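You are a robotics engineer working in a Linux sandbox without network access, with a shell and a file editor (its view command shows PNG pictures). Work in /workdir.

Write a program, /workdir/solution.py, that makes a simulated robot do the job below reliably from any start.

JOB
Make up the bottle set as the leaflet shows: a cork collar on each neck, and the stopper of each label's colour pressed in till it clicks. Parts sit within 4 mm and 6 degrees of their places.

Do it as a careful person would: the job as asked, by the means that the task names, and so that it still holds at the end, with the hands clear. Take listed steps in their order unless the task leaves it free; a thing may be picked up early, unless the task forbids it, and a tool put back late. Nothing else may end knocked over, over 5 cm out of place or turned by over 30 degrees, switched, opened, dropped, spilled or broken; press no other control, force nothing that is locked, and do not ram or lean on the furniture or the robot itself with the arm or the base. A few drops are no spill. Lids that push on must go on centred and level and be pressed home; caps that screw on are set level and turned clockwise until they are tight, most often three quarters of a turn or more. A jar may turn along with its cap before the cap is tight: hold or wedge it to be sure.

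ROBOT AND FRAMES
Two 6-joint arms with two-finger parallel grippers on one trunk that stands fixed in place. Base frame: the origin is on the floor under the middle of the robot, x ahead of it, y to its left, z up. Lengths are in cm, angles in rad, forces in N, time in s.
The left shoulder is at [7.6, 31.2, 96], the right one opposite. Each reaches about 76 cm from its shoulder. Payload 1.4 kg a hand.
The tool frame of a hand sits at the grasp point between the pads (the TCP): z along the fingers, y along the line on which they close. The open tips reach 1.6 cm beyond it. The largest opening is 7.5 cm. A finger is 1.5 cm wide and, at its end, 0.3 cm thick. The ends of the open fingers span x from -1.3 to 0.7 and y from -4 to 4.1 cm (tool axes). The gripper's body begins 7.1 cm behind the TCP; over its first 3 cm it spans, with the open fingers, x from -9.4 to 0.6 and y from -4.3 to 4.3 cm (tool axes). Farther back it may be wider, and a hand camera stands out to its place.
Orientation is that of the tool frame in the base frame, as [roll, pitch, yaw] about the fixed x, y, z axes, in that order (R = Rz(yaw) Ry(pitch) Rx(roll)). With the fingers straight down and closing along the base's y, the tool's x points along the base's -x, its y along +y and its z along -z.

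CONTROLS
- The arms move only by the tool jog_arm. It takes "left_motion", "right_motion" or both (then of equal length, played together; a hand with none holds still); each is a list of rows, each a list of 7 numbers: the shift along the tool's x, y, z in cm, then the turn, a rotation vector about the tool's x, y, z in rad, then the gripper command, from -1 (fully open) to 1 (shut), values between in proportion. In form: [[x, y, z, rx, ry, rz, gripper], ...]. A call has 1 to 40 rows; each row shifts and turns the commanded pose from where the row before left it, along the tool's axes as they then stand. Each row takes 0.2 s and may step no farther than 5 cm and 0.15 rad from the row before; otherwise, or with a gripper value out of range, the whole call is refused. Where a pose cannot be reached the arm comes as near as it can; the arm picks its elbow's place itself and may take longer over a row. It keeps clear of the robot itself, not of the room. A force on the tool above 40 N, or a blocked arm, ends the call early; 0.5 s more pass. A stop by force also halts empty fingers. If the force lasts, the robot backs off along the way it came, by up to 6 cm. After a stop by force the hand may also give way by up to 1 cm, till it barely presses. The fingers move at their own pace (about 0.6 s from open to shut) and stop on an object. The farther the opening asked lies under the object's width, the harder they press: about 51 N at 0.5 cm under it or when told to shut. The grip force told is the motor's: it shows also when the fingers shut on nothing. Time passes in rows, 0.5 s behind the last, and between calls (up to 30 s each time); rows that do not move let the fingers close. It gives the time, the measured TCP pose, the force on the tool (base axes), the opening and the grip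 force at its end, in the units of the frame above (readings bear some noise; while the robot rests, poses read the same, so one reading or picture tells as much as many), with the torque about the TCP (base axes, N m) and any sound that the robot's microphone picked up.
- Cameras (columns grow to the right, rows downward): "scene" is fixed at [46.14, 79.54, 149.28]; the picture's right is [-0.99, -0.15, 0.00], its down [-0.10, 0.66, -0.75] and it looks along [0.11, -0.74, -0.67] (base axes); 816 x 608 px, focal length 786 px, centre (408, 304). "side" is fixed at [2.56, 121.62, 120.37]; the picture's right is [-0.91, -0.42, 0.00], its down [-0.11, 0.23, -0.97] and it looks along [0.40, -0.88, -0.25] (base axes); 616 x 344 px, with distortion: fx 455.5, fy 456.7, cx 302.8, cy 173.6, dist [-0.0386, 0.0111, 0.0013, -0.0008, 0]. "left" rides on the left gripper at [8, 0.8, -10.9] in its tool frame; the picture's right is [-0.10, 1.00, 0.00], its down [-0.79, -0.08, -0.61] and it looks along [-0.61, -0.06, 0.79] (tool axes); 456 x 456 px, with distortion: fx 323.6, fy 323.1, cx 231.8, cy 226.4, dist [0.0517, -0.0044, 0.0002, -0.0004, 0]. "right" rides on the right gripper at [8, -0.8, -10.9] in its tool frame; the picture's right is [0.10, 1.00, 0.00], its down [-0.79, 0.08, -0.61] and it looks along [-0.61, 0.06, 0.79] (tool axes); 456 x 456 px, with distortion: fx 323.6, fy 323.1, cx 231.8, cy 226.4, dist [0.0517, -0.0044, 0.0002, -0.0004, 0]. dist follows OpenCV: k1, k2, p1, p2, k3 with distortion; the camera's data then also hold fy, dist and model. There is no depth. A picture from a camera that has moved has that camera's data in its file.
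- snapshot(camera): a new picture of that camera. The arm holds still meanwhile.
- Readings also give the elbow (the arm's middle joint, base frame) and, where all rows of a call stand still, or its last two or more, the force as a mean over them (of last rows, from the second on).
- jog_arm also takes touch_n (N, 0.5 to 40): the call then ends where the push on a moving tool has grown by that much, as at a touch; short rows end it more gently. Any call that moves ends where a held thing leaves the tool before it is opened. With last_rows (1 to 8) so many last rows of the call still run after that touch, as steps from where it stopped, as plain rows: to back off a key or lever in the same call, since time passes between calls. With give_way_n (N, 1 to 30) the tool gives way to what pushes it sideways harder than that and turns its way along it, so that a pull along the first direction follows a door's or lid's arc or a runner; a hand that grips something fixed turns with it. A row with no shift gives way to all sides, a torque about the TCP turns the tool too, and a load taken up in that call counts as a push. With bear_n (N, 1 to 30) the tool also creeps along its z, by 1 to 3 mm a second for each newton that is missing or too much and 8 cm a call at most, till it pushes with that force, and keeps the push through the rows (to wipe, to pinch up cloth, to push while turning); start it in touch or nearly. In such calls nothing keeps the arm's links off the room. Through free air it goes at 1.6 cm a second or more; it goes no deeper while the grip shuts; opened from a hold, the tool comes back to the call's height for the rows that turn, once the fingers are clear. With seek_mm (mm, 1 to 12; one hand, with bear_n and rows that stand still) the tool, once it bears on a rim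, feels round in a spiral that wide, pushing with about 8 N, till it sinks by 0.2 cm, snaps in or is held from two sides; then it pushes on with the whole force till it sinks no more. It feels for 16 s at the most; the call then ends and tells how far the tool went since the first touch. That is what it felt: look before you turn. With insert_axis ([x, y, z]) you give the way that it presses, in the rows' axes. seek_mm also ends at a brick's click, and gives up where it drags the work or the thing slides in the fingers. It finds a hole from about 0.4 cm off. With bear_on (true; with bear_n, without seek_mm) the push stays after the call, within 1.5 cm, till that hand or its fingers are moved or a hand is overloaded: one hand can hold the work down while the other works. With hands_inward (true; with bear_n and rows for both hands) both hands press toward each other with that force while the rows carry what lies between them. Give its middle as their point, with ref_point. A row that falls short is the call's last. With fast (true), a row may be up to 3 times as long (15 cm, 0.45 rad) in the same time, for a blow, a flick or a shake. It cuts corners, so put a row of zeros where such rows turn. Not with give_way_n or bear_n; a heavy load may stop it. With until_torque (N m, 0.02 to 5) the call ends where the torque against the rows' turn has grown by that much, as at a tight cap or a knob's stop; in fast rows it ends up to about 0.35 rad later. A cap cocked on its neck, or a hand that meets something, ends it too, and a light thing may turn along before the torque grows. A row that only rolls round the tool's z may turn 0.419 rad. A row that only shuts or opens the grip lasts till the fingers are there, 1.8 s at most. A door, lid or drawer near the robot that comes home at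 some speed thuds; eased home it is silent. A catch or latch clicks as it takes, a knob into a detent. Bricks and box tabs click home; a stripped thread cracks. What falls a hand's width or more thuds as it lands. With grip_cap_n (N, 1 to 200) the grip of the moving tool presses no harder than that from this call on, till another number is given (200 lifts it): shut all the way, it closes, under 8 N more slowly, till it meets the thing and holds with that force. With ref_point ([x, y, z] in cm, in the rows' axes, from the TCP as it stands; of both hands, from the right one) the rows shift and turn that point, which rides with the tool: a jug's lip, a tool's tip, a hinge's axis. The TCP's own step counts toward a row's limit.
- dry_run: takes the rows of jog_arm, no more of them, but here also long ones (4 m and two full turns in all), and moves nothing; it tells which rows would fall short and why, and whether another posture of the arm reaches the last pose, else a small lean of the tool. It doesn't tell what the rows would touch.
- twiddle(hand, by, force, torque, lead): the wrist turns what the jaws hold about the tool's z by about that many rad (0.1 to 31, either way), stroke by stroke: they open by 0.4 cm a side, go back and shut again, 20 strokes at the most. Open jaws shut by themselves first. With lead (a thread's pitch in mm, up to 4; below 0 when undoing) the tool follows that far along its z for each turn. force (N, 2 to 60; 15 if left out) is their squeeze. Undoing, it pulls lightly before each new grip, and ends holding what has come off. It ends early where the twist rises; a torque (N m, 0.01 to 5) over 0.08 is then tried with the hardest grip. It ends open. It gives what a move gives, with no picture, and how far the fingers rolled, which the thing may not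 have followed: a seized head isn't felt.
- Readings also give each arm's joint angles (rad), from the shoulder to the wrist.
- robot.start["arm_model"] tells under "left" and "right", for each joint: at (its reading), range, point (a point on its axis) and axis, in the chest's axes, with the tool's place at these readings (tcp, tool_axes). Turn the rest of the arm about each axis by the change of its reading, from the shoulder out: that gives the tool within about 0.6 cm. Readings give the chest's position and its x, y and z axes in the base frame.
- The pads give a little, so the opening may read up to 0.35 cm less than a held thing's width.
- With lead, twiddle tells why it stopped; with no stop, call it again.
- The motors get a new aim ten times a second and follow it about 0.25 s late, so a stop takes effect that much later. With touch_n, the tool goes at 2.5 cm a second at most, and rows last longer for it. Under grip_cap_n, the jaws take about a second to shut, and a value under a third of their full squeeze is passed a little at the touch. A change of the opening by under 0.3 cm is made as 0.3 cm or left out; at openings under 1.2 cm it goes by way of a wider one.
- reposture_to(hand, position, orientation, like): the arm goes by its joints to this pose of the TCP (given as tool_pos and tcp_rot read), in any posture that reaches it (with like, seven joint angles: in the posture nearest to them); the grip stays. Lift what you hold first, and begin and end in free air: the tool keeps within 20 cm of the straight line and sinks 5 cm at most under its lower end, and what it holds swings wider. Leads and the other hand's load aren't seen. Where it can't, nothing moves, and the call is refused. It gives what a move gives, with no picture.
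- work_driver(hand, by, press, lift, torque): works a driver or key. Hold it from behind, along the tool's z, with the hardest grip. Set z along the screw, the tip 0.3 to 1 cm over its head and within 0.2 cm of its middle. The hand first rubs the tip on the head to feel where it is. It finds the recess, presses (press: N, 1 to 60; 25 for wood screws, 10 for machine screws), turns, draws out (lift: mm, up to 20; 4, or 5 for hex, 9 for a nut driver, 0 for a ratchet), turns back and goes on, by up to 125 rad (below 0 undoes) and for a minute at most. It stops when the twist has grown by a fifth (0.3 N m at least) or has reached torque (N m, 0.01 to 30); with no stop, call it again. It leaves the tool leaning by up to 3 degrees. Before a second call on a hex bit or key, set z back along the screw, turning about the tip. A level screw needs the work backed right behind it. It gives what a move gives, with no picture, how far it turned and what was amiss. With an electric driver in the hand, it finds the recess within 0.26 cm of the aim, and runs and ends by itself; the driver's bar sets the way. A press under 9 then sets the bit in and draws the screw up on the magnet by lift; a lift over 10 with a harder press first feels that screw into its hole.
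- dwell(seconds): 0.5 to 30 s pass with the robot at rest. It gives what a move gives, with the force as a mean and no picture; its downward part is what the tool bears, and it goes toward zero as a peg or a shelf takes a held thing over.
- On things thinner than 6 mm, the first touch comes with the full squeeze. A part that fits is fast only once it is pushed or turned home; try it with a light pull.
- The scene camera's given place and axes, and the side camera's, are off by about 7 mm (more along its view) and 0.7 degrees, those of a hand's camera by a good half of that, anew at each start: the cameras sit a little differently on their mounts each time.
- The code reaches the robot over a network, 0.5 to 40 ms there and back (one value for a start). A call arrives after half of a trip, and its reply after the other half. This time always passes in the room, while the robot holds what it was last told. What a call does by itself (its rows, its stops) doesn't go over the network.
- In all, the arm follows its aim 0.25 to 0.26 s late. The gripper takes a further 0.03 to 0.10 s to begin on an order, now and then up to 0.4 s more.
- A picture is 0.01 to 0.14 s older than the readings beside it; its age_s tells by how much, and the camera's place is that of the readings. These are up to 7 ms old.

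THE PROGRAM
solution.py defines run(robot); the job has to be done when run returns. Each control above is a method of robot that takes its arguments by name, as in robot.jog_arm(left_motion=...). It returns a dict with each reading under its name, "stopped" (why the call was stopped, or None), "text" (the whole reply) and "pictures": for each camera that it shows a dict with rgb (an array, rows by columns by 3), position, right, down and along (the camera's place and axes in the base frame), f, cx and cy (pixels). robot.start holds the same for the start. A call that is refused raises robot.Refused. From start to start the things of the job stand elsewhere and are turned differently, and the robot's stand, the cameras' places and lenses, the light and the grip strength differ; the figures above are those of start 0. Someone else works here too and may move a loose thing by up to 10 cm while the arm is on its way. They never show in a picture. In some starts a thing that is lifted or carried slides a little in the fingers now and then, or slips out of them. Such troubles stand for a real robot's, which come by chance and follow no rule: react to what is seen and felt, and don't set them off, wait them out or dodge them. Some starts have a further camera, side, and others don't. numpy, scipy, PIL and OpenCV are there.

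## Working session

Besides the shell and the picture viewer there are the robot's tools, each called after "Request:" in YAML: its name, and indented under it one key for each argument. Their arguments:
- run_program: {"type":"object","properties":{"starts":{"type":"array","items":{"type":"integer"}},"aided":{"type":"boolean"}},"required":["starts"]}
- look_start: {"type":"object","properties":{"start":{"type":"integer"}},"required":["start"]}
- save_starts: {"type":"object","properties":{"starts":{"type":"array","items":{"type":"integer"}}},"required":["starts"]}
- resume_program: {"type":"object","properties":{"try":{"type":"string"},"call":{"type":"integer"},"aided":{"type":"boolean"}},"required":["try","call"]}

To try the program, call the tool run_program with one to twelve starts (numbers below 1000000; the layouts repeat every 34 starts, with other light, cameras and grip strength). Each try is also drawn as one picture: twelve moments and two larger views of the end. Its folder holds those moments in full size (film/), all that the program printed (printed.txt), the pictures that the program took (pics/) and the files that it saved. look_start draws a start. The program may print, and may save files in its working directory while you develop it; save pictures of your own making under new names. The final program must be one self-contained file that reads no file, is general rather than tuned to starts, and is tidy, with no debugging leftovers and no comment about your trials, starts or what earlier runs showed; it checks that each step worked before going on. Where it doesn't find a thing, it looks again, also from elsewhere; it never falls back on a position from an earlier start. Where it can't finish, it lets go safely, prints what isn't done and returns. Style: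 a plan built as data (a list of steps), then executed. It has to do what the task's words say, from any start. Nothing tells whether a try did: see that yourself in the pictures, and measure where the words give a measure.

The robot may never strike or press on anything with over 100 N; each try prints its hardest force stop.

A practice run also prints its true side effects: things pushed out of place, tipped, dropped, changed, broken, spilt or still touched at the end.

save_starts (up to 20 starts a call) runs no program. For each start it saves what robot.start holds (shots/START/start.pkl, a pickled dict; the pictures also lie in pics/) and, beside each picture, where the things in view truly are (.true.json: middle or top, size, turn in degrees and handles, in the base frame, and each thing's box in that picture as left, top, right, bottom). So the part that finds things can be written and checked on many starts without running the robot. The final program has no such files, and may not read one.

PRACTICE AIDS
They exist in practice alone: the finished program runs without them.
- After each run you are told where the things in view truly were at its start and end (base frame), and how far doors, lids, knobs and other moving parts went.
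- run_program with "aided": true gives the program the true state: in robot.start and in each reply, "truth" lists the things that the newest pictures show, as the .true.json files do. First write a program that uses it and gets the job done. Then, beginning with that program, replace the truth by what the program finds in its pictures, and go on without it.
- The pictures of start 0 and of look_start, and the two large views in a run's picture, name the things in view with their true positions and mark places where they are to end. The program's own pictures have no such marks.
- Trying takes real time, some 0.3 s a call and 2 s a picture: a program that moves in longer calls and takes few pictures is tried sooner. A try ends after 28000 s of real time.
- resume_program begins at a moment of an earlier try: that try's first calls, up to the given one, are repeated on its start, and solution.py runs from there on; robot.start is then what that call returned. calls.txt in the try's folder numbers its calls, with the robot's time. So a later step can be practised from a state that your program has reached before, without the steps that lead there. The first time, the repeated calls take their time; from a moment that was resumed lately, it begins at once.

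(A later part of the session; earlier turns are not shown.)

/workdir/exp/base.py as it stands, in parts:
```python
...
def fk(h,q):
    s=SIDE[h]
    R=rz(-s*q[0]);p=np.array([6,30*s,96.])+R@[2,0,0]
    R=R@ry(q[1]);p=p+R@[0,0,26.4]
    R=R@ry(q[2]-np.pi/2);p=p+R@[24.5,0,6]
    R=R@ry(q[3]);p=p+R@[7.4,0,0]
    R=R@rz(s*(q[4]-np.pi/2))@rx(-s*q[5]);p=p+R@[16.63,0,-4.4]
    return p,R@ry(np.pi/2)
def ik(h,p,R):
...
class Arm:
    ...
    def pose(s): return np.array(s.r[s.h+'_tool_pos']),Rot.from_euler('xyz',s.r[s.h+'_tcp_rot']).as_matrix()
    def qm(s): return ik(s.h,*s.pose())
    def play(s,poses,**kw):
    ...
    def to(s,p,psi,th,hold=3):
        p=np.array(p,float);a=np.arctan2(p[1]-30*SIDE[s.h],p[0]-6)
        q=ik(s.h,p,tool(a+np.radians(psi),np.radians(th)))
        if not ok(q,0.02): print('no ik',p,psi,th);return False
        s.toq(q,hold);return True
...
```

Request:
run_program:
  starts: [11,26]
  aided: true

```text
start 11: the program ran to its end; ended at 257 s after 142 calls; force stops 0; side effects: none; picture: runs/009_start11/film.png
truly, at the start (base frame, cm): bottle stand middle [43.7, 20.4, 75.5], turned -88.0 degrees; green trial bottle middle [32.2, 35.5, 79.6], turned -21.0 degrees; cork neck collar middle [32.1, 4.8, 74.6], turned -8.0 degrees; brown trial bottle middle [55.3, 34.4, 79.6], turned -48.0 degrees; cork neck collar middle [40.0, -10.9, 74.6], turned -157.0 degrees; blue trial bottle middle [38.3, 53.3, 79.6], turned -25.0 degrees; cork neck collar middle [28.8, -14.4, 74.6], turned -3.0 degrees; clear trial bottle middle [32.1, 20.9, 79.6], turned 133.0 degrees; cork neck collar middle [57.6, 13.6, 74.6], turned 34.0 degrees; red trial stopper middle [51.9, 5.8, 75.7], turned 178.0 degrees; black trial stopper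 middle [54.9, 20.6, 75.7], turned 150.0 degrees; white trial stopper middle [27.5, 28.2, 75.7], turned 171.0 degrees; yellow trial stopper middle [53.4, -13.7, 75.7], turned 103.0 degrees; stopper holder middle [40.0, -3.5, 75.2], turned -90.0 degrees
truly, at the end (base frame, cm): bottle stand middle [43.7, 20.4, 75.5], turned -88.0 degrees; green trial bottle middle [41.3, 32.7, 81.1], turned -24.0 degrees; cork neck collar middle [50.6, 32.3, 74.6], turned 70.0 degrees; brown trial bottle middle [55.3, 34.4, 79.6], turned -48.0 degrees; cork neck collar middle [40.0, -10.9, 74.6], turned -157.0 degrees; blue trial bottle middle [44.0, 16.6, 80.4], turned -76.0 degrees; cork neck collar middle [44.0, 16.5, 83.2], turned 30.0 degrees; clear trial bottle middle [32.1, 20.9, 79.6], turned 133.0 degrees; cork neck collar middle [57.6, 13.6, 74.6], turned 34.0 degrees; red trial stopper middle [51.0, 31.7, 75.8], turned -130.0 degrees; black trial stopper middle [54.9, 20.6, 75.7], turned 150.0 degrees; white trial stopper middle [44.0, 16.6, 85.8], turned -148.0 degrees; yellow trial stopper middle [53.4, -13.7, 75.7], turned 103.0 degrees; leaflet middle [76.3, 14.0, 87.3], turned -86.0 degrees; stopper holder middle [40.0, -3.5, 75.2], turned -90.0 degrees
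, 87.8], 1, [86.1, 89.6], 'est', array([43.9 , 16.55, 87.89])) ([43.9, 16.6, 80.4], 0, [74.8, 86.0], 'est', array([43.86, 16.62, 80.49]))
   seek off [  0.     0.71 -20.09] tilt [0.05 0.58] F [0.3, 0.1, 4.2] t 221.7
   ['the left tool went since the first touch: [0.04, -0.03, -0.08]', 'heard: snap', 'stopped in row 10 (left hand): it sank and bears again, or is held from two sides; the commanded pose is now the measured one']
  look 43 in jump [ 0.03 -0.61  0.44] hold 0.81 [ 2.1  -0.   -1.46] [0.13 2.24 0.  ]
   in off [ -0.13  -1.21 -18.79] tilt [0.51 1.75] F [0.3, 0.1, 4.2] t 221.7
   ([44.0, 16.5, 85.8], 0, [84.1, 87.5], 'est', array([43.78, 16.6 , 85.92])) ([44.0, 16.6, 80.4], 0, [74.8, 86.0], 'est', array([43.88, 16.6 , 80.5 ]))
  open []
  look 44 done jump [-0.05  0.53 -0.14] 
  final [-0.01 -0.06  9.32] [0.66 1.57] ([44.0, 16.6, 85.8], 0, [84.1, 87.5], 'est', array([43.83, 16.6 , 85.92]))
red stopper t 224.9
  plan left [ 15. 156.  96.] 0.1141458608369111
  look 45 perch jump [ 0.4   0.48 -0.  ] 
  at [ 0.94 -0.67  5.74] [-0.37 -0.5   0.21]
  look 46 pregrasp jump [0.11 0.77 0.08] 
  at [ 1.92 -1.26  6.72] [-0.36 -0.69  0.18]
  shut 2.89 59.3 [ 3.76 -2.59  6.48] [-0.66 -0.91  0.13] []
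  look 47 lifted jump [-0.26 -0.06 -0.59] hold 0.68 [-0.58 -0.14 -0.62] [-0.    0.87  0.  ]
  w 2.89 ([47.9, 7.7, 90.4], 2, [88.6, 92.2], 'est', array([47.86,  7.72, 90.51])) []
  look 48 carry jump [-0.   -0.5  -0.37] hold 0.71 [-0.6  -0.15 -0.61] [-0.1   0.89  0.  ]
  look 49 hover jump [ 0.05 -0.22 -0.23] hold 0.76 [-0.62 -0.15 -0.56] [-0.13  0.9   0.  ]
   hover off [-0.28  0.13  8.46] tilt [ 0.1  -0.21] F [0.0, -0.2, 1.3] t 240.3
  look 50 aligned jump [ 0.14 -0.05 -0.09] hold 0.74 [-0.62 -0.14 -0.57] [-0.17  0.9   0.  ]
   aligned off [-0.22  0.23  8.38] tilt [ 0.15 -0.23] F [0.0, -0.2, 1.3] t 240.3
   ([43.5, 31.8, 90.7], 1, [88.9, 92.4], 'est', array([43.34, 31.79, 90.74])) ([41.3, 32.6, 81.1], 30, [75.2, 87.0], 'est', array([43.33, 31.77, 82.6 ]))
   seek off [ -2.46   8.65 -70.62] tilt [-0.09 -1.22] F [-0.6, -0.3, 2.9] t 253.4
   []
  look 51 in jump [ 0.14 -0.48  0.12] 
   in off [ -1.96   9.02 -70.49] tilt [-0.11 -1.25] F [-0.6, -0.3, 2.9] t 253.4
   ([44.3, 32.0, 82.8], 2, [81.1, 84.6], 'est', array([44.16, 32.  , 82.85])) ([41.3, 32.7, 81.1], 30, [75.2, 87.0], 'est', array([43.3 , 31.77, 82.6 ]))
  open []
  look 52 done jump [-0.06 -0.41 -0.27] 
  final [0.   0.   4.15] [0. 0.] ([51.0, 31.7, 75.8], 32, [73.5, 78.2], 'est', array([43.31, 31.79, 82.85]))

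start 26: the program ran to its end; ended at 281 s after 142 calls; force stops 0; side effects: none; picture: runs/009_start26/film.png
truly, at the start (base frame, cm): bottle stand middle [43.0, 20.0, 75.5], turned -90.0 degrees; green trial bottle middle [32.9, 32.1, 79.6], turned 77.0 degrees; cork neck collar middle [33.0, -13.3, 74.6], turned -97.0 degrees; brown trial bottle middle [31.6, 21.7, 79.6], turned 8.0 degrees; cork neck collar middle [44.8, -11.4, 74.6], turned -53.0 degrees; blue trial bottle middle [59.6, 21.2, 79.6], turned 72.0 degrees; cork neck collar middle [33.0, 6.9, 74.6], turned 71.0 degrees; clear trial bottle middle [31.5, 42.4, 79.6], turned 107.0 degrees; cork neck collar middle [53.9, 5.8, 74.6], turned -60.0 degrees; red trial stopper middle [47.1, -23.5, 75.7], turned 92.0 degrees; black trial stopper middle [25.6, 13.9, 75.7], turned -67.0 degrees; white trial stopper middle [24.2, -12.0, 75.7], turned 38.0 degrees; yellow trial stopper middle [39.9, -19.8, 75.7], turned -49.0 degrees; stopper holder middle [40.0, -3.5, 75.2], turned -90.0 degrees
truly, at the end (base frame, cm): bottle stand middle [44.2, 12.1, 75.5], turned -89.0 degrees; green trial bottle middle [51.9, 32.4, 79.6], turned 77.0 degrees; cork neck collar middle [39.3, -12.9, 74.6], turned -92.0 degrees; brown trial bottle middle [31.6, 21.7, 79.6], turned 8.0 degrees; cork neck collar middle [44.8, -11.4, 74.6], turned -53.0 degrees; blue trial bottle middle [44.2, 8.3, 80.4], turned 57.0 degrees; cork neck collar middle [44.3, 8.3, 83.2], turned 120.0 degrees; clear trial bottle middle [31.5, 42.4, 79.6], turned 107.0 degrees; cork neck collar middle [53.9, 5.8, 74.6], turned -60.0 degrees; red trial stopper middle [50.9, -33.4, 75.7], turned -19.0 degrees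; black trial stopper middle [25.6, 13.9, 75.7], turned -67.0 degrees; white trial stopper middle [24.3, -12.6, 75.7], turned 33.0 degrees; yellow trial stopper middle [39.9, -19.8, 75.7], turned -49.0 degrees; leaflet middle [74.4, 15.4, 87.3], turned -92.0 degrees; stopper holder middle [40.4, -5.9, 75.2], turned -90.0 degrees
2] [ 0.57 -1.54  0.  ]
   aligned off [-0.48 -0.68  9.  ] tilt [-1.15 -1.59] F [2.6, -0.6, 1.2] t 217.5
   ([24.3, -12.6, 75.7], 0, [74.0, 77.4], 'est', array([42.96, 16.07, 88.65])) ([42.8, 9.7, 80.6], 8, [74.7, 86.6], 'est', array([43.07, 16.01, 80.45]))
   seek off [  4.02   7.74 -61.97] tilt [-1.57 -3.04] F [0.7, 0.8, 1.9] t 230.3
   []
  look 43 in jump [0.24 0.14 0.19] 
   in off [  3.34   7.74 -61.75] tilt [-1.58 -3.08] F [0.7, 0.8, 1.9] t 230.3
   ([24.3, -12.6, 75.7], 0, [74.0, 77.4], 'est', array([43.78, 15.65, 81.57])) ([42.8, 9.7, 80.6], 8, [74.7, 86.6], 'est', array([43.11, 15.95, 80.45]))
  open []
  look 44 done jump [0.32 0.07 0.07] 
  final [0.   0.   5.02] [0. 0.] ([24.3, -12.6, 75.7], 0, [74.0, 77.4], 'est', array([43.11, 15.95, 81.57]))
red stopper t 237.7
  plan left [  50. -144.   96.] 3.464734481886714
  look 45 perch jump [ 0.17 -0.09  0.15] 
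  at [ 18.51 -23.93  59.93] [-7.46 -6.12  0.34]
  look 46 pregrasp jump [0. 0. 0.] 
  at [ 18.41 -23.92  62.23] [-7.39 -6.02  0.14]
  shut 0.08 0.2 [ 18.41 -23.92  62.13] [-7.39 -6.02  0.14] []
  look 47 lifted jump [ 0.67 -0.01  0.52] hold 0.03 [0. 0. 0.] [0. 0. 0.]
  w 0.08 ([50.9, -33.4, 75.7], 0, [74.0, 77.4], 'est', array([33.39, -5.71, 85.57])) []
  look 48 carry jump [0. 0. 0.] hold 0.03 [0. 0. 0.] [0. 0. 0.]
  look 49 hover jump [0. 0. 0.] hold 0.02 [0. 0. 0.] [0. 0. 0.]
   hover off [  0.11 -12.35  -5.81] tilt [-0.02  2.7 ] F [-0.7, -1.1, 1.7] t 260.4
   nudge off [ -0.33 -12.    -6.72] tilt [0.04 2.72] F [-1.0, -1.4, 1.5] t 261.6
   nudge off [  0.04 -11.86  -6.72] tilt [-0.17  2.69] F [-1.0, -0.9, 1.4] t 262.7
   nudge off [  0.57 -12.04  -6.86] tilt [-0.38  2.67] F [-1.3, -1.9, 2.6] t 263.8
  look 50 aligned jump [0. 0. 0.] hold 0.03 [0. 0. 0.] [0. 0. 0.]
   aligned off [  0.57 -12.04  -6.86] tilt [-0.38  2.67] F [-1.3, -1.9, 2.6] t 263.8
   ([50.9, -33.4, 75.7], 0, [74.0, 77.4], 'est', array([42.14, 31.11, 87.16])) ([48.8, 31.9, 90.3], 37, [84.2, 96.3], 'est', array([43.29, 31.13, 80.55]))
   seek off [  0.55   5.44 -78.5 ] tilt [-0.52  0.54] F [-0.3, 0.9, 3.7] t 276.5
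   []
  look 51 in jump [0. 0. 0.] 
   in off [  0.55   5.44 -78.5 ] tilt [-0.52  0.54] F [-0.3, 0.9, 3.7] t 276.5
   ([50.9, -33.4, 75.7], 0, [74.0, 77.4], 'est', array([43.85, 31.08, 80.  ])) ([51.9, 32.4, 79.6], 0, [74.0, 85.2], 'est', array([43.29, 31.13, 80.55]))
  open []
  look 52 done jump [0. 0. 0.] 
  final [0.   0.   3.35] [0. 0.] ([50.9, -33.4, 75.7], 0, [74.0, 77.4], 'est', array([43.29, 31.12, 80.  ]))
```

```bash
cd /workdir; cut -c1-190 runs/009_start11/printed.txt | head -130
```

```text
  look 1 survey jump [ 0.95 -2.97 -3.7 ] 
  look 2 survey jump [ 1.13  1.05 -0.56] 
  look 3 survey jump [ 4.06 -1.88  3.3 ] 
  look 4 survey jump [-3.85  1.66 -0.79] 
blue bottle t 26.5
  plan left [15. 60. 72.] 0.0026440663169446836
  look 5 perch jump [-0.15  1.06  0.07] 
  at [-1.8  -1.31 -0.64] [-0.13  0.1  -0.52]
  look 6 pregrasp jump [1.   0.89 0.02] 
  at [1.47 0.26 1.35] [ 0.31 -0.41 -0.55]
  shut 4.11 59.3 [1.37 0.36 1.35] [ 0.31 -0.4  -0.43] []
  look 7 lifted jump [-0.29  0.47 -0.24] hold 0.68 [-0.07  0.16 -0.49] [-0.32 -0.44  0.  ]
  w 4.11 ([34.8, 50.5, 94.6], 2, [88.9, 100.3], 'est', array([34.8 , 50.37, 94.63])) []
  look 8 carry jump [0.69 1.53 0.32] hold 0.69 [-0.06  0.16 -0.86] [-0.26 -0.61  0.  ]
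  look 9 hover jump [-0.4  -1.15  0.21] hold 0.66 [ 0.    0.15 -0.9 ] [-0.22 -0.58  0.  ]
   hover off [-2.21 -0.1   3.94] tilt [0.18 0.32] F [1.1, -1.0, 2.1] t 41.6
   nudge off [-0.47 -0.81  3.56] tilt [-0.51  0.45] F [-0.3, -1.1, 1.6] t 42.9
   nudge off [-0.29 -1.89  2.27] tilt [-0.47  0.55] F [-0.1, 0.2, 1.8] t 44.1
   nudge off [ 0.57 -1.5   2.13] tilt [-0.4   0.42] F [-1.7, 0.9, 1.6] t 45.2
  look 10 aligned jump [-0.03  0.25 -0.03] hold 0.71 [ 0.04  0.17 -1.  ] [-0.22 -0.6   0.  ]
   aligned off [ 0.26 -1.62  2.19] tilt [-0.4   0.43] F [-1.7, 0.9, 1.6] t 45.2
   ([43.8, 16.6, 82.7], 1, [77.0, 88.3], 'est', array([43.67, 16.62, 82.82])) ([43.7, 20.4, 75.5], 0, [74.0, 77.0], 'est', array([43.66, 20.41, 75.5 ]))
   seek off [  0.47  -0.49 -21.54] tilt [-0.18  0.21] F [-9.4, 3.8, 8.1] t 64.4
   ['the left tool went since the first touch: [-0.03, 0.0, -0.02]']
  look 11 in jump [0.57 0.49 0.92] hold 0.76 [ 0.41  0.09 -3.42] [-0.05 -1.36  0.  ]
   in off [ -0.79  -1.16 -18.37] tilt [-0.57 -0.6 ] F [-9.4, 3.8, 8.1] t 64.4
   ([44.0, 16.6, 80.4], 1, [74.8, 86.0], 'est', array([43.65, 16.69, 80.76])) ([43.7, 20.4, 75.5], 0, [74.0, 77.0], 'est', array([43.7 , 20.35, 75.5 ]))
  open []
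  look 12 done jump [-0.24 -0.4  -0.76] 
  final [3.78 0.   1.05] [-0.33 -0.72] ([43.9, 16.6, 80.4], 0, [74.8, 86.0], 'est', array([43.74, 16.64, 80.65]))
green bottle t 68.3
  plan left [15. 36. 96.] 0.004783563961012386
  look 13 perch jump [ 0.23 -0.81 -0.38] 
  at [-0.43 -0.17  0.62] [0.01 0.15 0.15]
  look 14 pregrasp jump [ 0.18 -0.28 -0.1 ] 
  at [ 0.09 -0.21  0.85] [-0.02  0.08  0.1 ]
  shut 4.11 59.4 [ 0.29 -0.21  0.64] [-0.    0.02  0.1 ] []
  look 15 lifted jump [-0.18 -0.29 -0.03] hold 0.74 [-0.01 -0.05 -0.79] [-0.17 -0.49  0.  ]
  w 4.11 ([28.1, 34.6, 95.2], 1, [89.5, 100.8], 'est', array([27.98, 34.54, 95.17])) []
  look 16 carry jump [ 0.28 -0.11 -0.27] hold 0.73 [ 0.03 -0.06 -1.11] [-0.13 -0.61  0.  ]
  look 17 hover jump [-0.01 -0.44 -0.1 ] hold 0.71 [ 0.04 -0.06 -1.05] [-0.14 -0.58  0.  ]
   hover off [ 1.83 -0.75  4.52] tilt [-0.07  0.21] F [-0.1, -0.8, 1.8] t 84.3
   nudge off [1.02 0.6  4.06] tilt [ 0.03 -0.08] F [0.7, -1.7, 2.8] t 85.7
   nudge off [ 0.76 -1.92  2.27] tilt [0.17 0.26] F [-0.2, -1.1, 0.7] t 86.8
   nudge off [0.7  1.71 2.09] tilt [ 0.22 -0.41] F [0.1, 0.0, 0.9] t 88.0
  look 18 aligned jump [-0.15 -0.5  -0.02] hold 0.73 [ 0.06 -0.06 -1.05] [-0.14 -0.57  0.  ]
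   aligned off [1.25 1.45 2.06] tilt [ 0.17 -0.35] F [0.1, 0.0, 0.9] t 88.0
   ([43.6, 31.7, 82.7], 0, [77.1, 88.3], 'est', array([43.43, 31.66, 82.81])) ([43.7, 20.4, 75.5], 0, [74.0, 77.0], 'est', array([43.69, 20.4 , 75.5 ]))
   seek off [ 1.91  5.43 -0.21] tilt [ 0.29 -1.72] F [0.0, 0.5, 10.8] t 105.7
   ['the left tool went since the first touch: [0.03, 0.01, -0.02]']
  look 19 in jump [0.75 0.37 0.81] hold 0.74 [ 0.02 -0.07 -0.41] [-0.18 -0.34  0.  ]
   in off [0.98 5.41 0.  ] tilt [ 0.33 -1.69] F [0.0, 0.5, 10.8] t 105.7
   ([43.8, 31.7, 82.6], 1, [76.9, 88.2], 'est', array([43.82, 31.63, 82.6 ])) ([43.7, 20.4, 75.5], 0, [74.0, 77.0], 'est', array([43.78, 20.35, 75.5 ]))
  open []
  look 20 done jump [ 0.02  0.4  -0.48] 
  final [-11.4   0.    3. ] [0. 0.] ([41.3, 32.5, 81.2], 29, [75.2, 87.1], 'est', array([43.39, 31.77, 82.6 ]))
cork collar t 109.4
  plan left [ 15. -60.  60.] 0.4686914130336927
  look 21 perch jump [ 0.31 -0.26 -0.89] 
  at [-2.55  0.54 -0.33] [ 0.13  0.18 -0.  ]
  look 22 pregrasp jump [-0.66 -0.88 -0.82] 
  at [-1.18 -4.06  4.25] [-0.59 -0.11 -0.16]
  shut 3.96 58.7 [-0.77 -4.24  4.53] [-0.69 -0.15 -0.22] []
  look 23 lifted jump [-0.7  -0.41 -0.53] hold 0.80 [-0.18 -0.02 -0.12] [ 0.06 -1.33  0.  ]
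  w 3.96 ([26.6, -10.3, 89.6], 2, [88.8, 90.3], 'est', array([ 26.66, -10.29,  89.58])) []
  look 24 carry jump [-0.68 -1.17 -0.3 ] hold 0.71 [-0.17 -0.03 -0.17] [ 0.17 -1.44  0.  ]
  look 25 hover jump [0.24 0.51 0.37] hold 0.69 [-0.15 -0.03 -0.21] [ 0.12 -1.48  0.  ]
   hover off [-2.38  3.57  6.73] tilt [-0.26 -0.77] F [1.0, 0.4, 2.7] t 127.2
   nudge off [-0.16 -1.61  5.54] tilt [-0.87  0.38] F [-1.9, 1.6, 0.8] t 128.5
   nudge off [-0.05 -1.97  4.94] tilt [-0.86  0.54] F [-2.6, 1.4, 1.0] t 129.7
   nudge off [ 0.67 -0.83  4.78] tilt [-0.93  0.25] F [-0.4, 1.1, 1.3] t 130.8
  look 26 aligned jump [0.13 0.5  0.11] hold 0.73 [-0.11 -0.03 -0.26] [ 0.09 -1.46  0.  ]
   aligned off [ 0.13 -0.67  4.86] tilt [-0.91  0.25] F [-0.4, 1.1, 1.3] t 130.8
   ([43.8, 16.6, 87.2], 1, [86.5, 87.9], 'est', array([43.72, 16.63, 87.23])) ([43.9, 16.6, 80.4], 0, [74.8, 86.0], 'est', array([43.82, 16.63, 80.5 ]))
   seek off [  1.49   2.46 -35.9 ] tilt [-0.97 -0.45] F [2.2, 0.0, 11.7] t 151.0
   ['the left tool went since the first touch: [0.05, 0.0, 0.0]']
  look 27 in jump [0.45 0.2  0.89] hold 0.50 [-0.14  0.02 -0.5 ] [ 0.12 -1.86  0.  ]
   in off [  0.99   2.35 -34.88] tilt [-1.3  -0.88] F [2.2, 0.0, 11.7] t 151.0
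   ([44.1, 16.6, 83.3], 1, [82.6, 83.9], 'est', array([44.09, 16.52, 83.27])) ([44.0, 16.6, 80.4], 1, [74.8, 86.0], 'est', array([43.88, 16.59, 80.51]))
  open []
  look 28 done jump [-0.19 -0.05 -0.34] 
  final [ 0.01 -0.    7.8 ] [ 0.26 -0.75] ([44.0, 16.5, 83.2], 0, [82.6, 83.9], 'est', array([43.81, 16.61, 83.37]))
cork collar t 154.4
  plan left [ 15. -36.  96.] 0.4642478251773526
  look 29 perch jump [ 0.11  0.08 -0.33] 
  at [-1.77 -1.72  0.4 ] [-0.13 -0.08 -0.12]
  look 30 pregrasp jump [ 0.66  0.76 -0.5 ] 
  at [-0.47 -0.37  1.03] [-0.09  0.03  0.07]
  shut 3.96 58.6 [ 0.13 -2.04  0.98] [-0.25 -0.2   0.03] []
  look 31 lifted jump [-0.32 -0.43  0.08] hold 0.69 [-1.23 -0.09 -0.03] [-0.07 -1.51  0.  ]
  w 3.96 ([29.0, 7.6, 90.6], 0, [89.9, 91.2], 'est', array([28.98,  7.68, 90.57])) []
  look 32 carry jump [ 0.14 -0.73 -0.1 ] hold 0.75 [-1.34 -0.07  0.04] [-0.11 -1.63  0.  ]
  look 33 hover jump [-0.1  -0.44 -0.1 ] hold 0.68 [-1.32 -0.07 -0.  ] [-0.11 -1.63  0.  ]
   hover off [0.5  0.51 5.24] tilt [ 0.21 -0.32] F [-1.0, -0.2, 2.8] t 170.6
   nudge off [0.01 0.64 4.74] tilt [ 0.17 -0.34] F [0.8, 0.5, 2.2] t 172.0
   nudge off [-0.49 -0.4   4.84] tilt [ 0.21 -0.17] F [0.5, -0.1, 2.6] t 173.2
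   nudge off [ 0.06 -0.65  3.86] tilt [0.12 0.05] F [-1.7, -0.6, 1.8] t 174.3
  look 34 aligned jump [-0.06 -0.12 -0.09] hold 0.72 [-1.28 -0.06 -0.06] [-0.09 -1.61  0.  ]
   aligned off [ 0.2  -0.82  3.82] tilt [0.09 0.1 ] F [-1.7, -0.6, 1.8] t 174.3
   ([43.3, 31.8, 89.2], 1, [88.5, 90.0], 'est', array([43.24, 31.75, 89.23])) ([41.4, 32.5, 81.2], 29, [75.2, 87.1], 'est', array([43.32, 31.77, 82.6 ]))
   seek off [ -2.5   16.48 -68.86] tilt [-0.1  -3.31] F [1.0, -0.3, 4.0] t 190.3
   ['the left tool went since the first touch: [1.29, 0.2, -2.51]']
  look 35 in jump [ 0.44 -0.16  0.06] 
   in off [ -2.43  17.24 -68.79] tilt [-0.11 -3.39] F [1.0, -0.3, 4.0] t 190.3
   ([45.0, 32.0, 82.0], 26, [80.2, 83.9], 'est', array([44.96, 32.06, 81.97])) ([41.3, 32.6, 81.1], 30, [75.2, 87.0], 'est', array([43.29, 31.76, 82.6 ]))
  open []
  look 36 done jump [ 0.06  0.19 -0.26] 
  final [0.   0.   4.32] [0. 0.] ([49.0, 31.9, 75.8], 45, [73.4, 78.2], 'est', array([43.3 , 31.77, 81.97]))
white stopper t 193.9
  plan left [ 15. 132.  72.] 0.31081085829712707
  look 37 perch jump [-0.3  -0.17  0.16] 
  at [-4.04 -0.03 -2.62] [-0.01  0.32  0.22]
  look 38 pregrasp jump [ 0.52  0.29 -0.17] 
  at [-0.6  -0.85 -0.1 ] [ 0.   -0.02 -0.05]
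  shut 3.03 58.8 [-0.4  -0.83 -0.1 ] [-0.   -0.02 -0.04] []
  look 39 lifted jump [-0.2  -0.23  0.19] hold 0.64 [ 0.49 -0.05 -0.16] [0.46 0.54 0.  ]
  w 3.03 ([25.2, 31.5, 91.6], 0, [89.9, 93.3], 'est', array([25.15, 31.55, 91.59])) []
  look 40 carry jump [0.23 0.09 0.05] hold 0.64 [ 0.54 -0.05 -0.16] [0.39 0.73 0.  ]
  look 41 hover jump [-0.01 -0.03  0.06] hold 0.67 [ 0.56 -0.07 -0.12] [0.3  0.86 0.  ]
   hover off [0.12 1.62 6.17] tilt [-0.2   0.29] F [0.4, 1.3, 2.6] t 212.3
   nudge off [-1.45 -6.24  0.98] tilt [0.2  1.54] F [2.5, -0.6, 1.8] t 213.7
   nudge off [0.77 0.16 0.96] tilt [-0.21  0.19] F [1.9, -0.3, 1.7] t 214.8
   nudge off [1.26 0.52 0.86] tilt [0.03 0.04] F [0.1, 0.3, 1.8] t 216.0
  look 42 aligned jump [0.19 0.44 0.1 ] hold 0.66 [ 0.58 -0.05 -0.13] [0.25 0.9  0.  ]
   aligned off [0.82 0.78 0.92] tilt [0.09 0.09] F [0.1, 0.3, 1.8] t 216.0
   ([44.0, 16.5, 87.8], 1, [86.1, 89.6], 'est', array([43.9 , 16.55, 87.89])) ([43.9, 16.6, 80.4], 0, [74.8, 86.0], 'est', array([43.86, 16.62, 80.49]))
   seek off [  0.     0.71 -20.09] tilt [0.05 0.58] F [0.3, 0.1, 4.2] t 221.7
   ['the left tool went since the first touch: [0.04, -0.03, -0.08]', 'heard: snap', 'stopped in row 10 (left hand): it sank and bears again, or is held from two sides; the commanded pose is
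  look 43 in jump [ 0.03 -0.61  0.44] hold 0.81 [ 2.1  -0.   -1.46] [0.13 2.24 0.  ]
   in off [ -0.13  -1.21 -18.79] tilt [0.51 1.75] F [0.3, 0.1, 4.2] t 221.7
```

View /workdir/runs/009_start11/film.png

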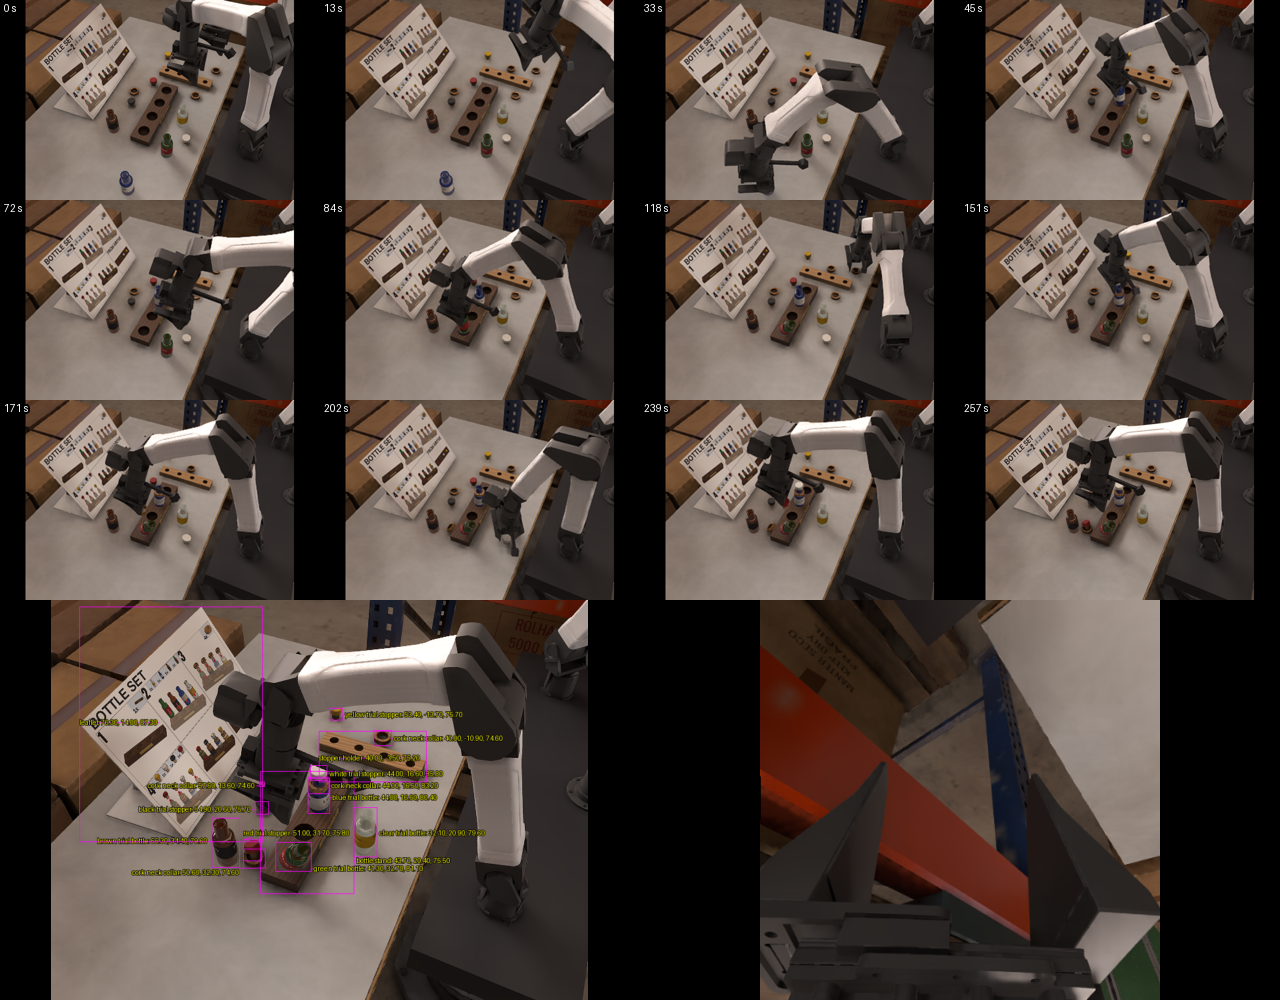

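```bash
cd /workdir
cat exp/base.py - > solution.py <<'E'
def run(robot):
    band=np.array([6,15,14,18,12,11])*1e-3;sg=np.array([1,1,-1,-1,1,1]);L=Arm(robot,'left');out=[]
    def sync():
        p,R=L.pose();L.r=robot.reposture_to(hand='left',position=list(p),orientation=list(Rot.from_matrix(R).as_euler('xyz')));L.p,L.R=p,R;L.q=ik('left',p,R)
    def path(a,b,n): return [a+(b-a)*k/n for k in range(1,n+1)]
    def go(qs): L.play([fk('left',q) for q in qs]);return L.qm()
    sync();L.to([48,32,95],0,25);q0=L.q.copy()
    for amp,n in ((10,1),(10,3),(25,1),(25,3),(25,8),(50,2),(50,5),(50,12)):
        res=[]
        for k in range(6):
            back=q0-sg*(2*band+amp*1e-3)
            res.append((go(path(L.q,back,3)+[back,q0-sg*amp*1e-3]+path(q0-sg*amp*1e-3,q0,n)+[q0])-q0)*sg*1e3)
        print('approach',amp,n,np.mean(res,0).round(1),np.std(res,0,ddof=1).round(1))
    for rows in(1,2):
      for a in(.8,1.,1.2,1.5,1.9):
        res=[];go([L.qm()]*2)
        for k in range(6):
            q=L.qm();s=sg*(-1)**k;res.append((go([q+s*band*a]*rows+[q])-q)*s*1e3)
        res=np.array(res);print('pulse',rows,a,res[::2].mean(0).round(1),res[1::2].mean(0).round(1),np.sqrt((res[::2].var(0,ddof=1)+res[1::2].var(0,ddof=1))/2).round(1))
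    for j in range(6):
        q=L.qm();go([q]*2);res=[]
        for k in range(14):
            c=q.copy();c[j]+=band[j]*.6+k*.0015;res.append(go([c])-q)
        res=np.array(res)*1e3;print('ramp',j,res[:,j].round(1),'others',np.abs(np.delete(res,j,1)).max().round(1))
E
```

```text
(no output)
```

Request:
run_program:
  starts: [1,7]

```text
start 1: the program ran to its end; ended at 268 s after 210 calls; force stops 0; side effects: none; picture: runs/010_start1/film.png
truly, at the start (base frame, cm): bottle stand middle [33.8, 9.8, 75.5], turned 18.0 degrees; green trial bottle middle [33.9, 25.6, 79.6], turned 107.0 degrees; cork neck collar middle [21.9, -7.6, 74.6], turned -136.0 degrees; brown trial bottle middle [38.6, -13.6, 79.6], turned 17.0 degrees; cork neck collar middle [50.9, -12.5, 74.6], turned 45.0 degrees; blue trial bottle middle [46.7, 23.5, 79.6], turned 109.0 degrees; cork neck collar middle [37.1, -43.6, 74.6], turned 96.0 degrees; clear trial bottle middle [27.2, 42.6, 79.6], turned 18.0 degrees; cork neck collar middle [46.1, -34.2, 74.6], turned 34.0 degrees; red trial stopper middle [55.2, -33.1, 75.7], turned 61.0 degrees; black trial stopper middle [28.7, -47.9, 75.7], turned 172.0 degrees; white trial stopper middle [32.7, -34.9, 75.7], turned 121.0 degrees; yellow trial stopper middle [54.2, -5.6, 75.7], turned -49.0 degrees; stopper holder middle [35.0, -23.5, 75.2], turned -90.0 degrees
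truly, at the end (base frame, cm): bottle stand middle [33.8, 9.8, 75.5], turned 18.0 degrees; green trial bottle middle [33.9, 25.6, 79.6], turned 107.0 degrees; cork neck collar middle [21.9, -7.6, 74.6], turned -136.0 degrees; brown trial bottle middle [38.6, -13.6, 79.6], turned 17.0 degrees; cork neck collar middle [50.9, -12.5, 74.6], turned 45.0 degrees; blue trial bottle middle [46.7, 23.5, 79.6], turned 109.0 degrees; cork neck collar middle [37.1, -43.6, 74.6], turned 96.0 degrees; clear trial bottle middle [27.2, 42.6, 79.6], turned 18.0 degrees; cork neck collar middle [46.1, -34.2, 74.6], turned 34.0 degrees; red trial stopper middle [55.2, -33.1, 75.7], turned 61.0 degrees; black trial stopper middle [28.7, -47.9, 75.7], turned 172.0 degrees; white trial stopper middle [32.7, -34.9, 75.7], turned 121.0 degrees; yellow trial stopper middle [54.2, -5.6, 75.7], turned -49.0 degrees; stopper holder middle [35.0, -23.5, 75.2], turned -90.0 degrees
approach 10 1 [ -7.2 -16.  -17.2 -18.8 -11.8 -11.9] [0.9 1.  1.9 3.7 1.7 1.9]
approach 10 3 [ -7.6 -13.5 -15.8 -20.5 -11.7  -9.4] [1.6 1.3 3.  2.9 2.1 1.3]
approach 25 1 [ -5.4 -15.5 -18.9 -21.2 -12.9  -8. ] [2.8 4.  5.2 4.3 3.  3.6]
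approach 25 3 [ -3.3 -14.4 -19.9 -18.8  -9.6  -4.3] [3.7 2.  4.4 2.5 4.  3.8]
approach 25 8 [ -1.7 -16.7 -21.1 -18.   -8.9  -6.3] [2.2 2.4 2.7 2.5 2.5 2.3]
approach 50 2 [ -0.9 -14.4 -17.1 -21.1  -9.8  -9.3] [2.1 3.9 6.9 5.5 1.7 2.5]
approach 50 5 [ -3.1 -16.8 -19.6 -19.1  -9.8  -8. ] [2.2 1.7 1.6 1.7 1.4 1.8]
approach 50 12 [ -1.5 -15.9  -7.6 -33.3  -7.3  -5.4] [1.3 4.  4.4 3.8 1.3 2.2]
pulse 1 0.8 [ 1.6  0.1  0.7 -0.6  0.   0.8] [-0.   0.   0.1 12.6 -0.1  0. ] [0.9 1.3 2.  1.  0.7 1.3]
pulse 1 1.0 [ 2.   0.6  1.2 -0.6  0.9  2.5] [-0.3  0.3 -1.7 12.6  0.  -0. ] [1.4 1.6 3.4 2.4 0.5 1.2]
pulse 1 1.2 [ 2.8  0.3  0.9 -1.6  1.3  0.8] [-0.7  0.1 -0.1 15.6 -0.1 -0.7] [0.6 0.9 0.9 2.6 0.9 0.6]
pulse 1 1.5 [ 3.  -0.7  6.5 -2.6  2.4  3.2] [ 0.1 -0.3 -0.9 22.   0.5  0.6] [1.1 1.5 3.2 3.5 1.4 1.2]
pulse 1 1.9 [ 3.1  0.9 10.1 -4.7  3.8  4.3] [-0.5  1.1  1.2 23.2  0.8  1. ] [1.1 0.5 4.  3.  0.6 1.2]
pulse 2 0.8 [ 1.8 -0.5 -0.1 -0.7  0.4  2.4] [-0.6 -0.2 -0.7 15.1 -0.2 -0.4] [0.9 1.  1.3 1.3 0.8 1.2]
pulse 2 1.0 [ 3.  -0.5  1.2 -0.2  1.7  5.6] [-0.7 -0.2 -0.4 20.5  0.3  0.5] [0.5 0.9 1.8 1.2 1.  1.1]
pulse 2 1.2 [ 5.3  0.2  4.7 -1.3  1.3  7.2] [-0.4  0.2 -0.9 23.1  0.8 -0.5] [0.9 0.6 2.5 3.1 1.3 1.4]
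pulse 2 1.5 [5.1 0.9 6.5 2.  2.3 9.1] [-1.  -0.7 -1.5 27.   2.4  0. ] [0.9 1.9 5.1 2.3 0.4 0.5]
pulse 2 1.9 [ 7.5  9.3 19.9 -3.5  6.7 13.6] [-2.1  6.2  0.9 30.1  2.8  2.8] [2.  2.2 4.2 4.9 2.3 1.6]
ramp 0 [ 3.3  4.5  4.5  4.5  5.   4.9 10.4 10.9 11.2 11.4 12.5 13.1 13.5 21.5] others 14.3
ramp 1 [ 0.6  1.   1.   1.4 -0.6  0.8  1.1  1.6  1.5  1.2  1.8  4.7  6.7  6.7] others 3.5
ramp 2 [ 4.3  4.3  5.3  5.2  7.3  7.9  7.9  7.8 10.9 17.3 19.  19.8 19.5 22.1] others 4.6
ramp 3 [ 0.7  0.6  1.4  0.8  0.5  0.7  0.6  0.6 -0.8 -0.7  1.3 -0.8  0.1  0.7] others 24.9
ramp 4 [ 1.4  1.4  1.4  3.2  4.   4.   3.7  3.9  3.9  4.  12.8 16.2 16.2 16. ] others 15.9
ramp 5 [ 0.4  0.4  1.7  3.   2.2  2.2  7.6  7.6  7.9 10.9 10.9 17.7 17.9 18.6] others 16.1

start 7: the program ran to its end; ended at 266 s after 210 calls; force stops 0; side effects: none; picture: runs/010_start7/film.png
truly, at the start (base frame, cm): bottle stand middle [34.0, 8.3, 75.5], turned 80.0 degrees; green trial bottle middle [55.7, 13.5, 79.6], turned 85.0 degrees; cork neck collar middle [52.4, -28.4, 74.6], turned 103.0 degrees; brown trial bottle middle [47.1, 18.9, 79.6], turned -135.0 degrees; cork neck collar middle [59.8, -10.5, 74.6], turned 166.0 degrees; blue trial bottle middle [41.8, 35.3, 79.6], turned 142.0 degrees; cork neck collar middle [56.3, -2.4, 74.6], turned 177.0 degrees; clear trial bottle middle [28.9, 42.7, 79.6], turned -54.0 degrees; cork neck collar middle [46.4, -2.6, 74.6], turned 53.0 degrees; red trial stopper middle [45.7, -20.4, 75.7], turned 1.0 degrees; black trial stopper middle [36.2, -35.6, 75.7], turned -165.0 degrees; white trial stopper middle [44.7, -32.8, 75.7], turned 53.0 degrees; yellow trial stopper middle [30.2, -20.3, 75.7], turned -50.0 degrees; stopper holder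 middle [40.0, -13.5, 75.2], turned -90.0 degrees
truly, at the end (base frame, cm): bottle stand middle [34.0, 8.3, 75.5], turned 80.0 degrees; green trial bottle middle [55.7, 13.5, 79.6], turned 85.0 degrees; cork neck collar middle [52.4, -28.4, 74.6], turned 103.0 degrees; brown trial bottle middle [47.1, 18.9, 79.6], turned -135.0 degrees; cork neck collar middle [59.8, -10.5, 74.6], turned 166.0 degrees; blue trial bottle middle [41.8, 35.3, 79.6], turned 142.0 degrees; cork neck collar middle [56.3, -2.4, 74.6], turned 177.0 degrees; clear trial bottle middle [28.9, 42.7, 79.6], turned -54.0 degrees; cork neck collar middle [46.4, -2.6, 74.6], turned 53.0 degrees; red trial stopper middle [45.7, -20.4, 75.7], turned 1.0 degrees; black trial stopper middle [36.2, -35.6, 75.7], turned -165.0 degrees; white trial stopper middle [44.7, -32.8, 75.7], turned 53.0 degrees; yellow trial stopper middle [30.2, -20.3, 75.7], turned -50.0 degrees; stopper holder middle [40.0, -13.5, 75.2], turned -90.0 degrees
7.9 -19.3 -18.6 -13.6  -4.3] [1.7 4.9 5.9 1.7 1.4 2.7]
approach 25 3 [ -2.5 -15.4 -19.  -17.1  -9.5  -4.7] [2.5 4.1 4.3 2.5 1.3 3.7]
approach 25 8 [ -2.1 -13.  -15.1 -20.8  -9.1  -3.5] [1.3 2.2 2.7 2.1 1.8 2.3]
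approach 50 2 [  1.  -16.5 -24.1 -15.1  -9.1  -7.2] [3.  3.4 6.1 4.9 2.2 3.5]
approach 50 5 [ -0.6 -15.9 -19.  -19.3  -9.7  -2.2] [2.6 2.5 4.8 3.2 3.  3.4]
approach 50 12 [ -2.8 -17.3 -10.1 -29.   -9.2  -7.2] [1.1 2.7 4.5 4.  1.  1.6]
pulse 1 0.8 [ 1.9  0.2  1.8 -2.2  0.   2.3] [-0.3  0.3  0.3  9.6 -0.2 -0.6] [1.3 1.1 1.1 1.6 0.6 0.9]
pulse 1 1.0 [ 2.1  0.7  2.4 -1.3 -0.1  3.2] [-0.4  0.5 -0.  15.2 -0.2 -1. ] [1.4 1.2 1.9 1.2 0.9 1. ]
pulse 1 1.2 [ 0.1 -0.5 -0.1  0.6  0.2  3.5] [ 0.2 -0.3 -0.8 15.2  0.5  0.3] [0.4 0.5 0.6 2.1 0.7 0.9]
pulse 1 1.5 [ 1.3  0.6  7.  -1.1  2.5  3.1] [ 0.1  0.4 -0.6 16.   0.1 -0.4] [0.7 2.2 5.  3.  1.  1.2]
pulse 1 1.9 [ 3.9  3.  18.7 -4.   3.3  6.2] [-0.1  0.7 -1.9 25.5  0.3  0.2] [1.1 2.9 6.  1.6 1.2 1.5]
pulse 2 0.8 [ 2.1 -0.4  6.6 -3.   1.7  6.3] [ 0.1 -0.9 -1.9 19.9  1.4  0.5] [1.2 1.3 4.9 3.5 0.6 1.3]
pulse 2 1.0 [ 4.4  0.2  8.2 -2.2  3.4  7.2] [-0.3  0.2 -0.5 21.5  0.4  0. ] [1.5 1.3 3.2 2.6 1.3 1.3]
pulse 2 1.2 [ 7.4  3.5 19.2 -7.8  3.5 11.5] [-2.6 -0.6 -6.9 28.1  0.2 -0.6] [ 1.   1.7 10.7  3.4  0.8  0.7]
pulse 2 1.5 [ 5.5  6.7 25.8 -6.   3.9  9.7] [-1.5 -0.4 -3.6 28.8  0.1 -0.8] [1.8 0.9 3.7 4.3 1.3 1.2]
STOP None ['t: 197.9', 'left hand out of reach, approached as far as the arm can: row 1 (row 1: joint 4 at its end (1 is at the shoulder); short by 1.1 cm and 0.035 rad)', "left joints allow a turn about the tool's z of: [2.269, -1.92]"]
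STOP None ['t: 199.8', 'left hand out of reach, approached as far as the arm can: row 1 (row 1: joint 4 at its end (1 is at the shoulder); short by 0.7 cm and 0.017 rad)', "left joints allow a turn about the tool's z of: [2.269, -1.92]"]
pulse 2 1.9 [ 5.3  6.9 15.2 -0.3  4.2  9.8] [-0.1  7.3  8.4 10.6  2.   2.4] [ 3.9  8.5 22.3 10.8  3.6  6.8]
ramp 0 [-2.2 -1.6 -0.4  1.8  1.5  2.4  3.2  3.5  4.1  4.1  6.4  6.7  8.   8.5] others 53.0
ramp 1 [-27.8 -27.1 -27.6 -28.1 -28.2 -28.3 -28.4 -28.4 -28.4 -27.3 -27.2 -26.8 -27.3 -27.3] others 55.0
ramp 2 [53.4 54.8 54.8 54.8 58.5 61.3 65.6 67.7 68.8 70.9 72.  70.1 73.6 80.8] others 32.3
ramp 3 [1.9 2.2 2.2 2.1 1.2 0.6 2.4 2.4 2.6 2.6 2.8 1.6 0.9 0.8] others 81.7
ramp 4 [-3.5 -1.6 -1.6 -1.6 -1.6 -1.6 -1.4 -1.2 -1.  -1.  -1.  -1.   1.   3.9] others 67.8
ramp 5 [-4.3 -4.6 -5.1 -4.1 -5.  -5.  -3.7 -3.7 -3.7 -3.3 -3.3 -3.3 -1.5  0.4] others 52.5
```

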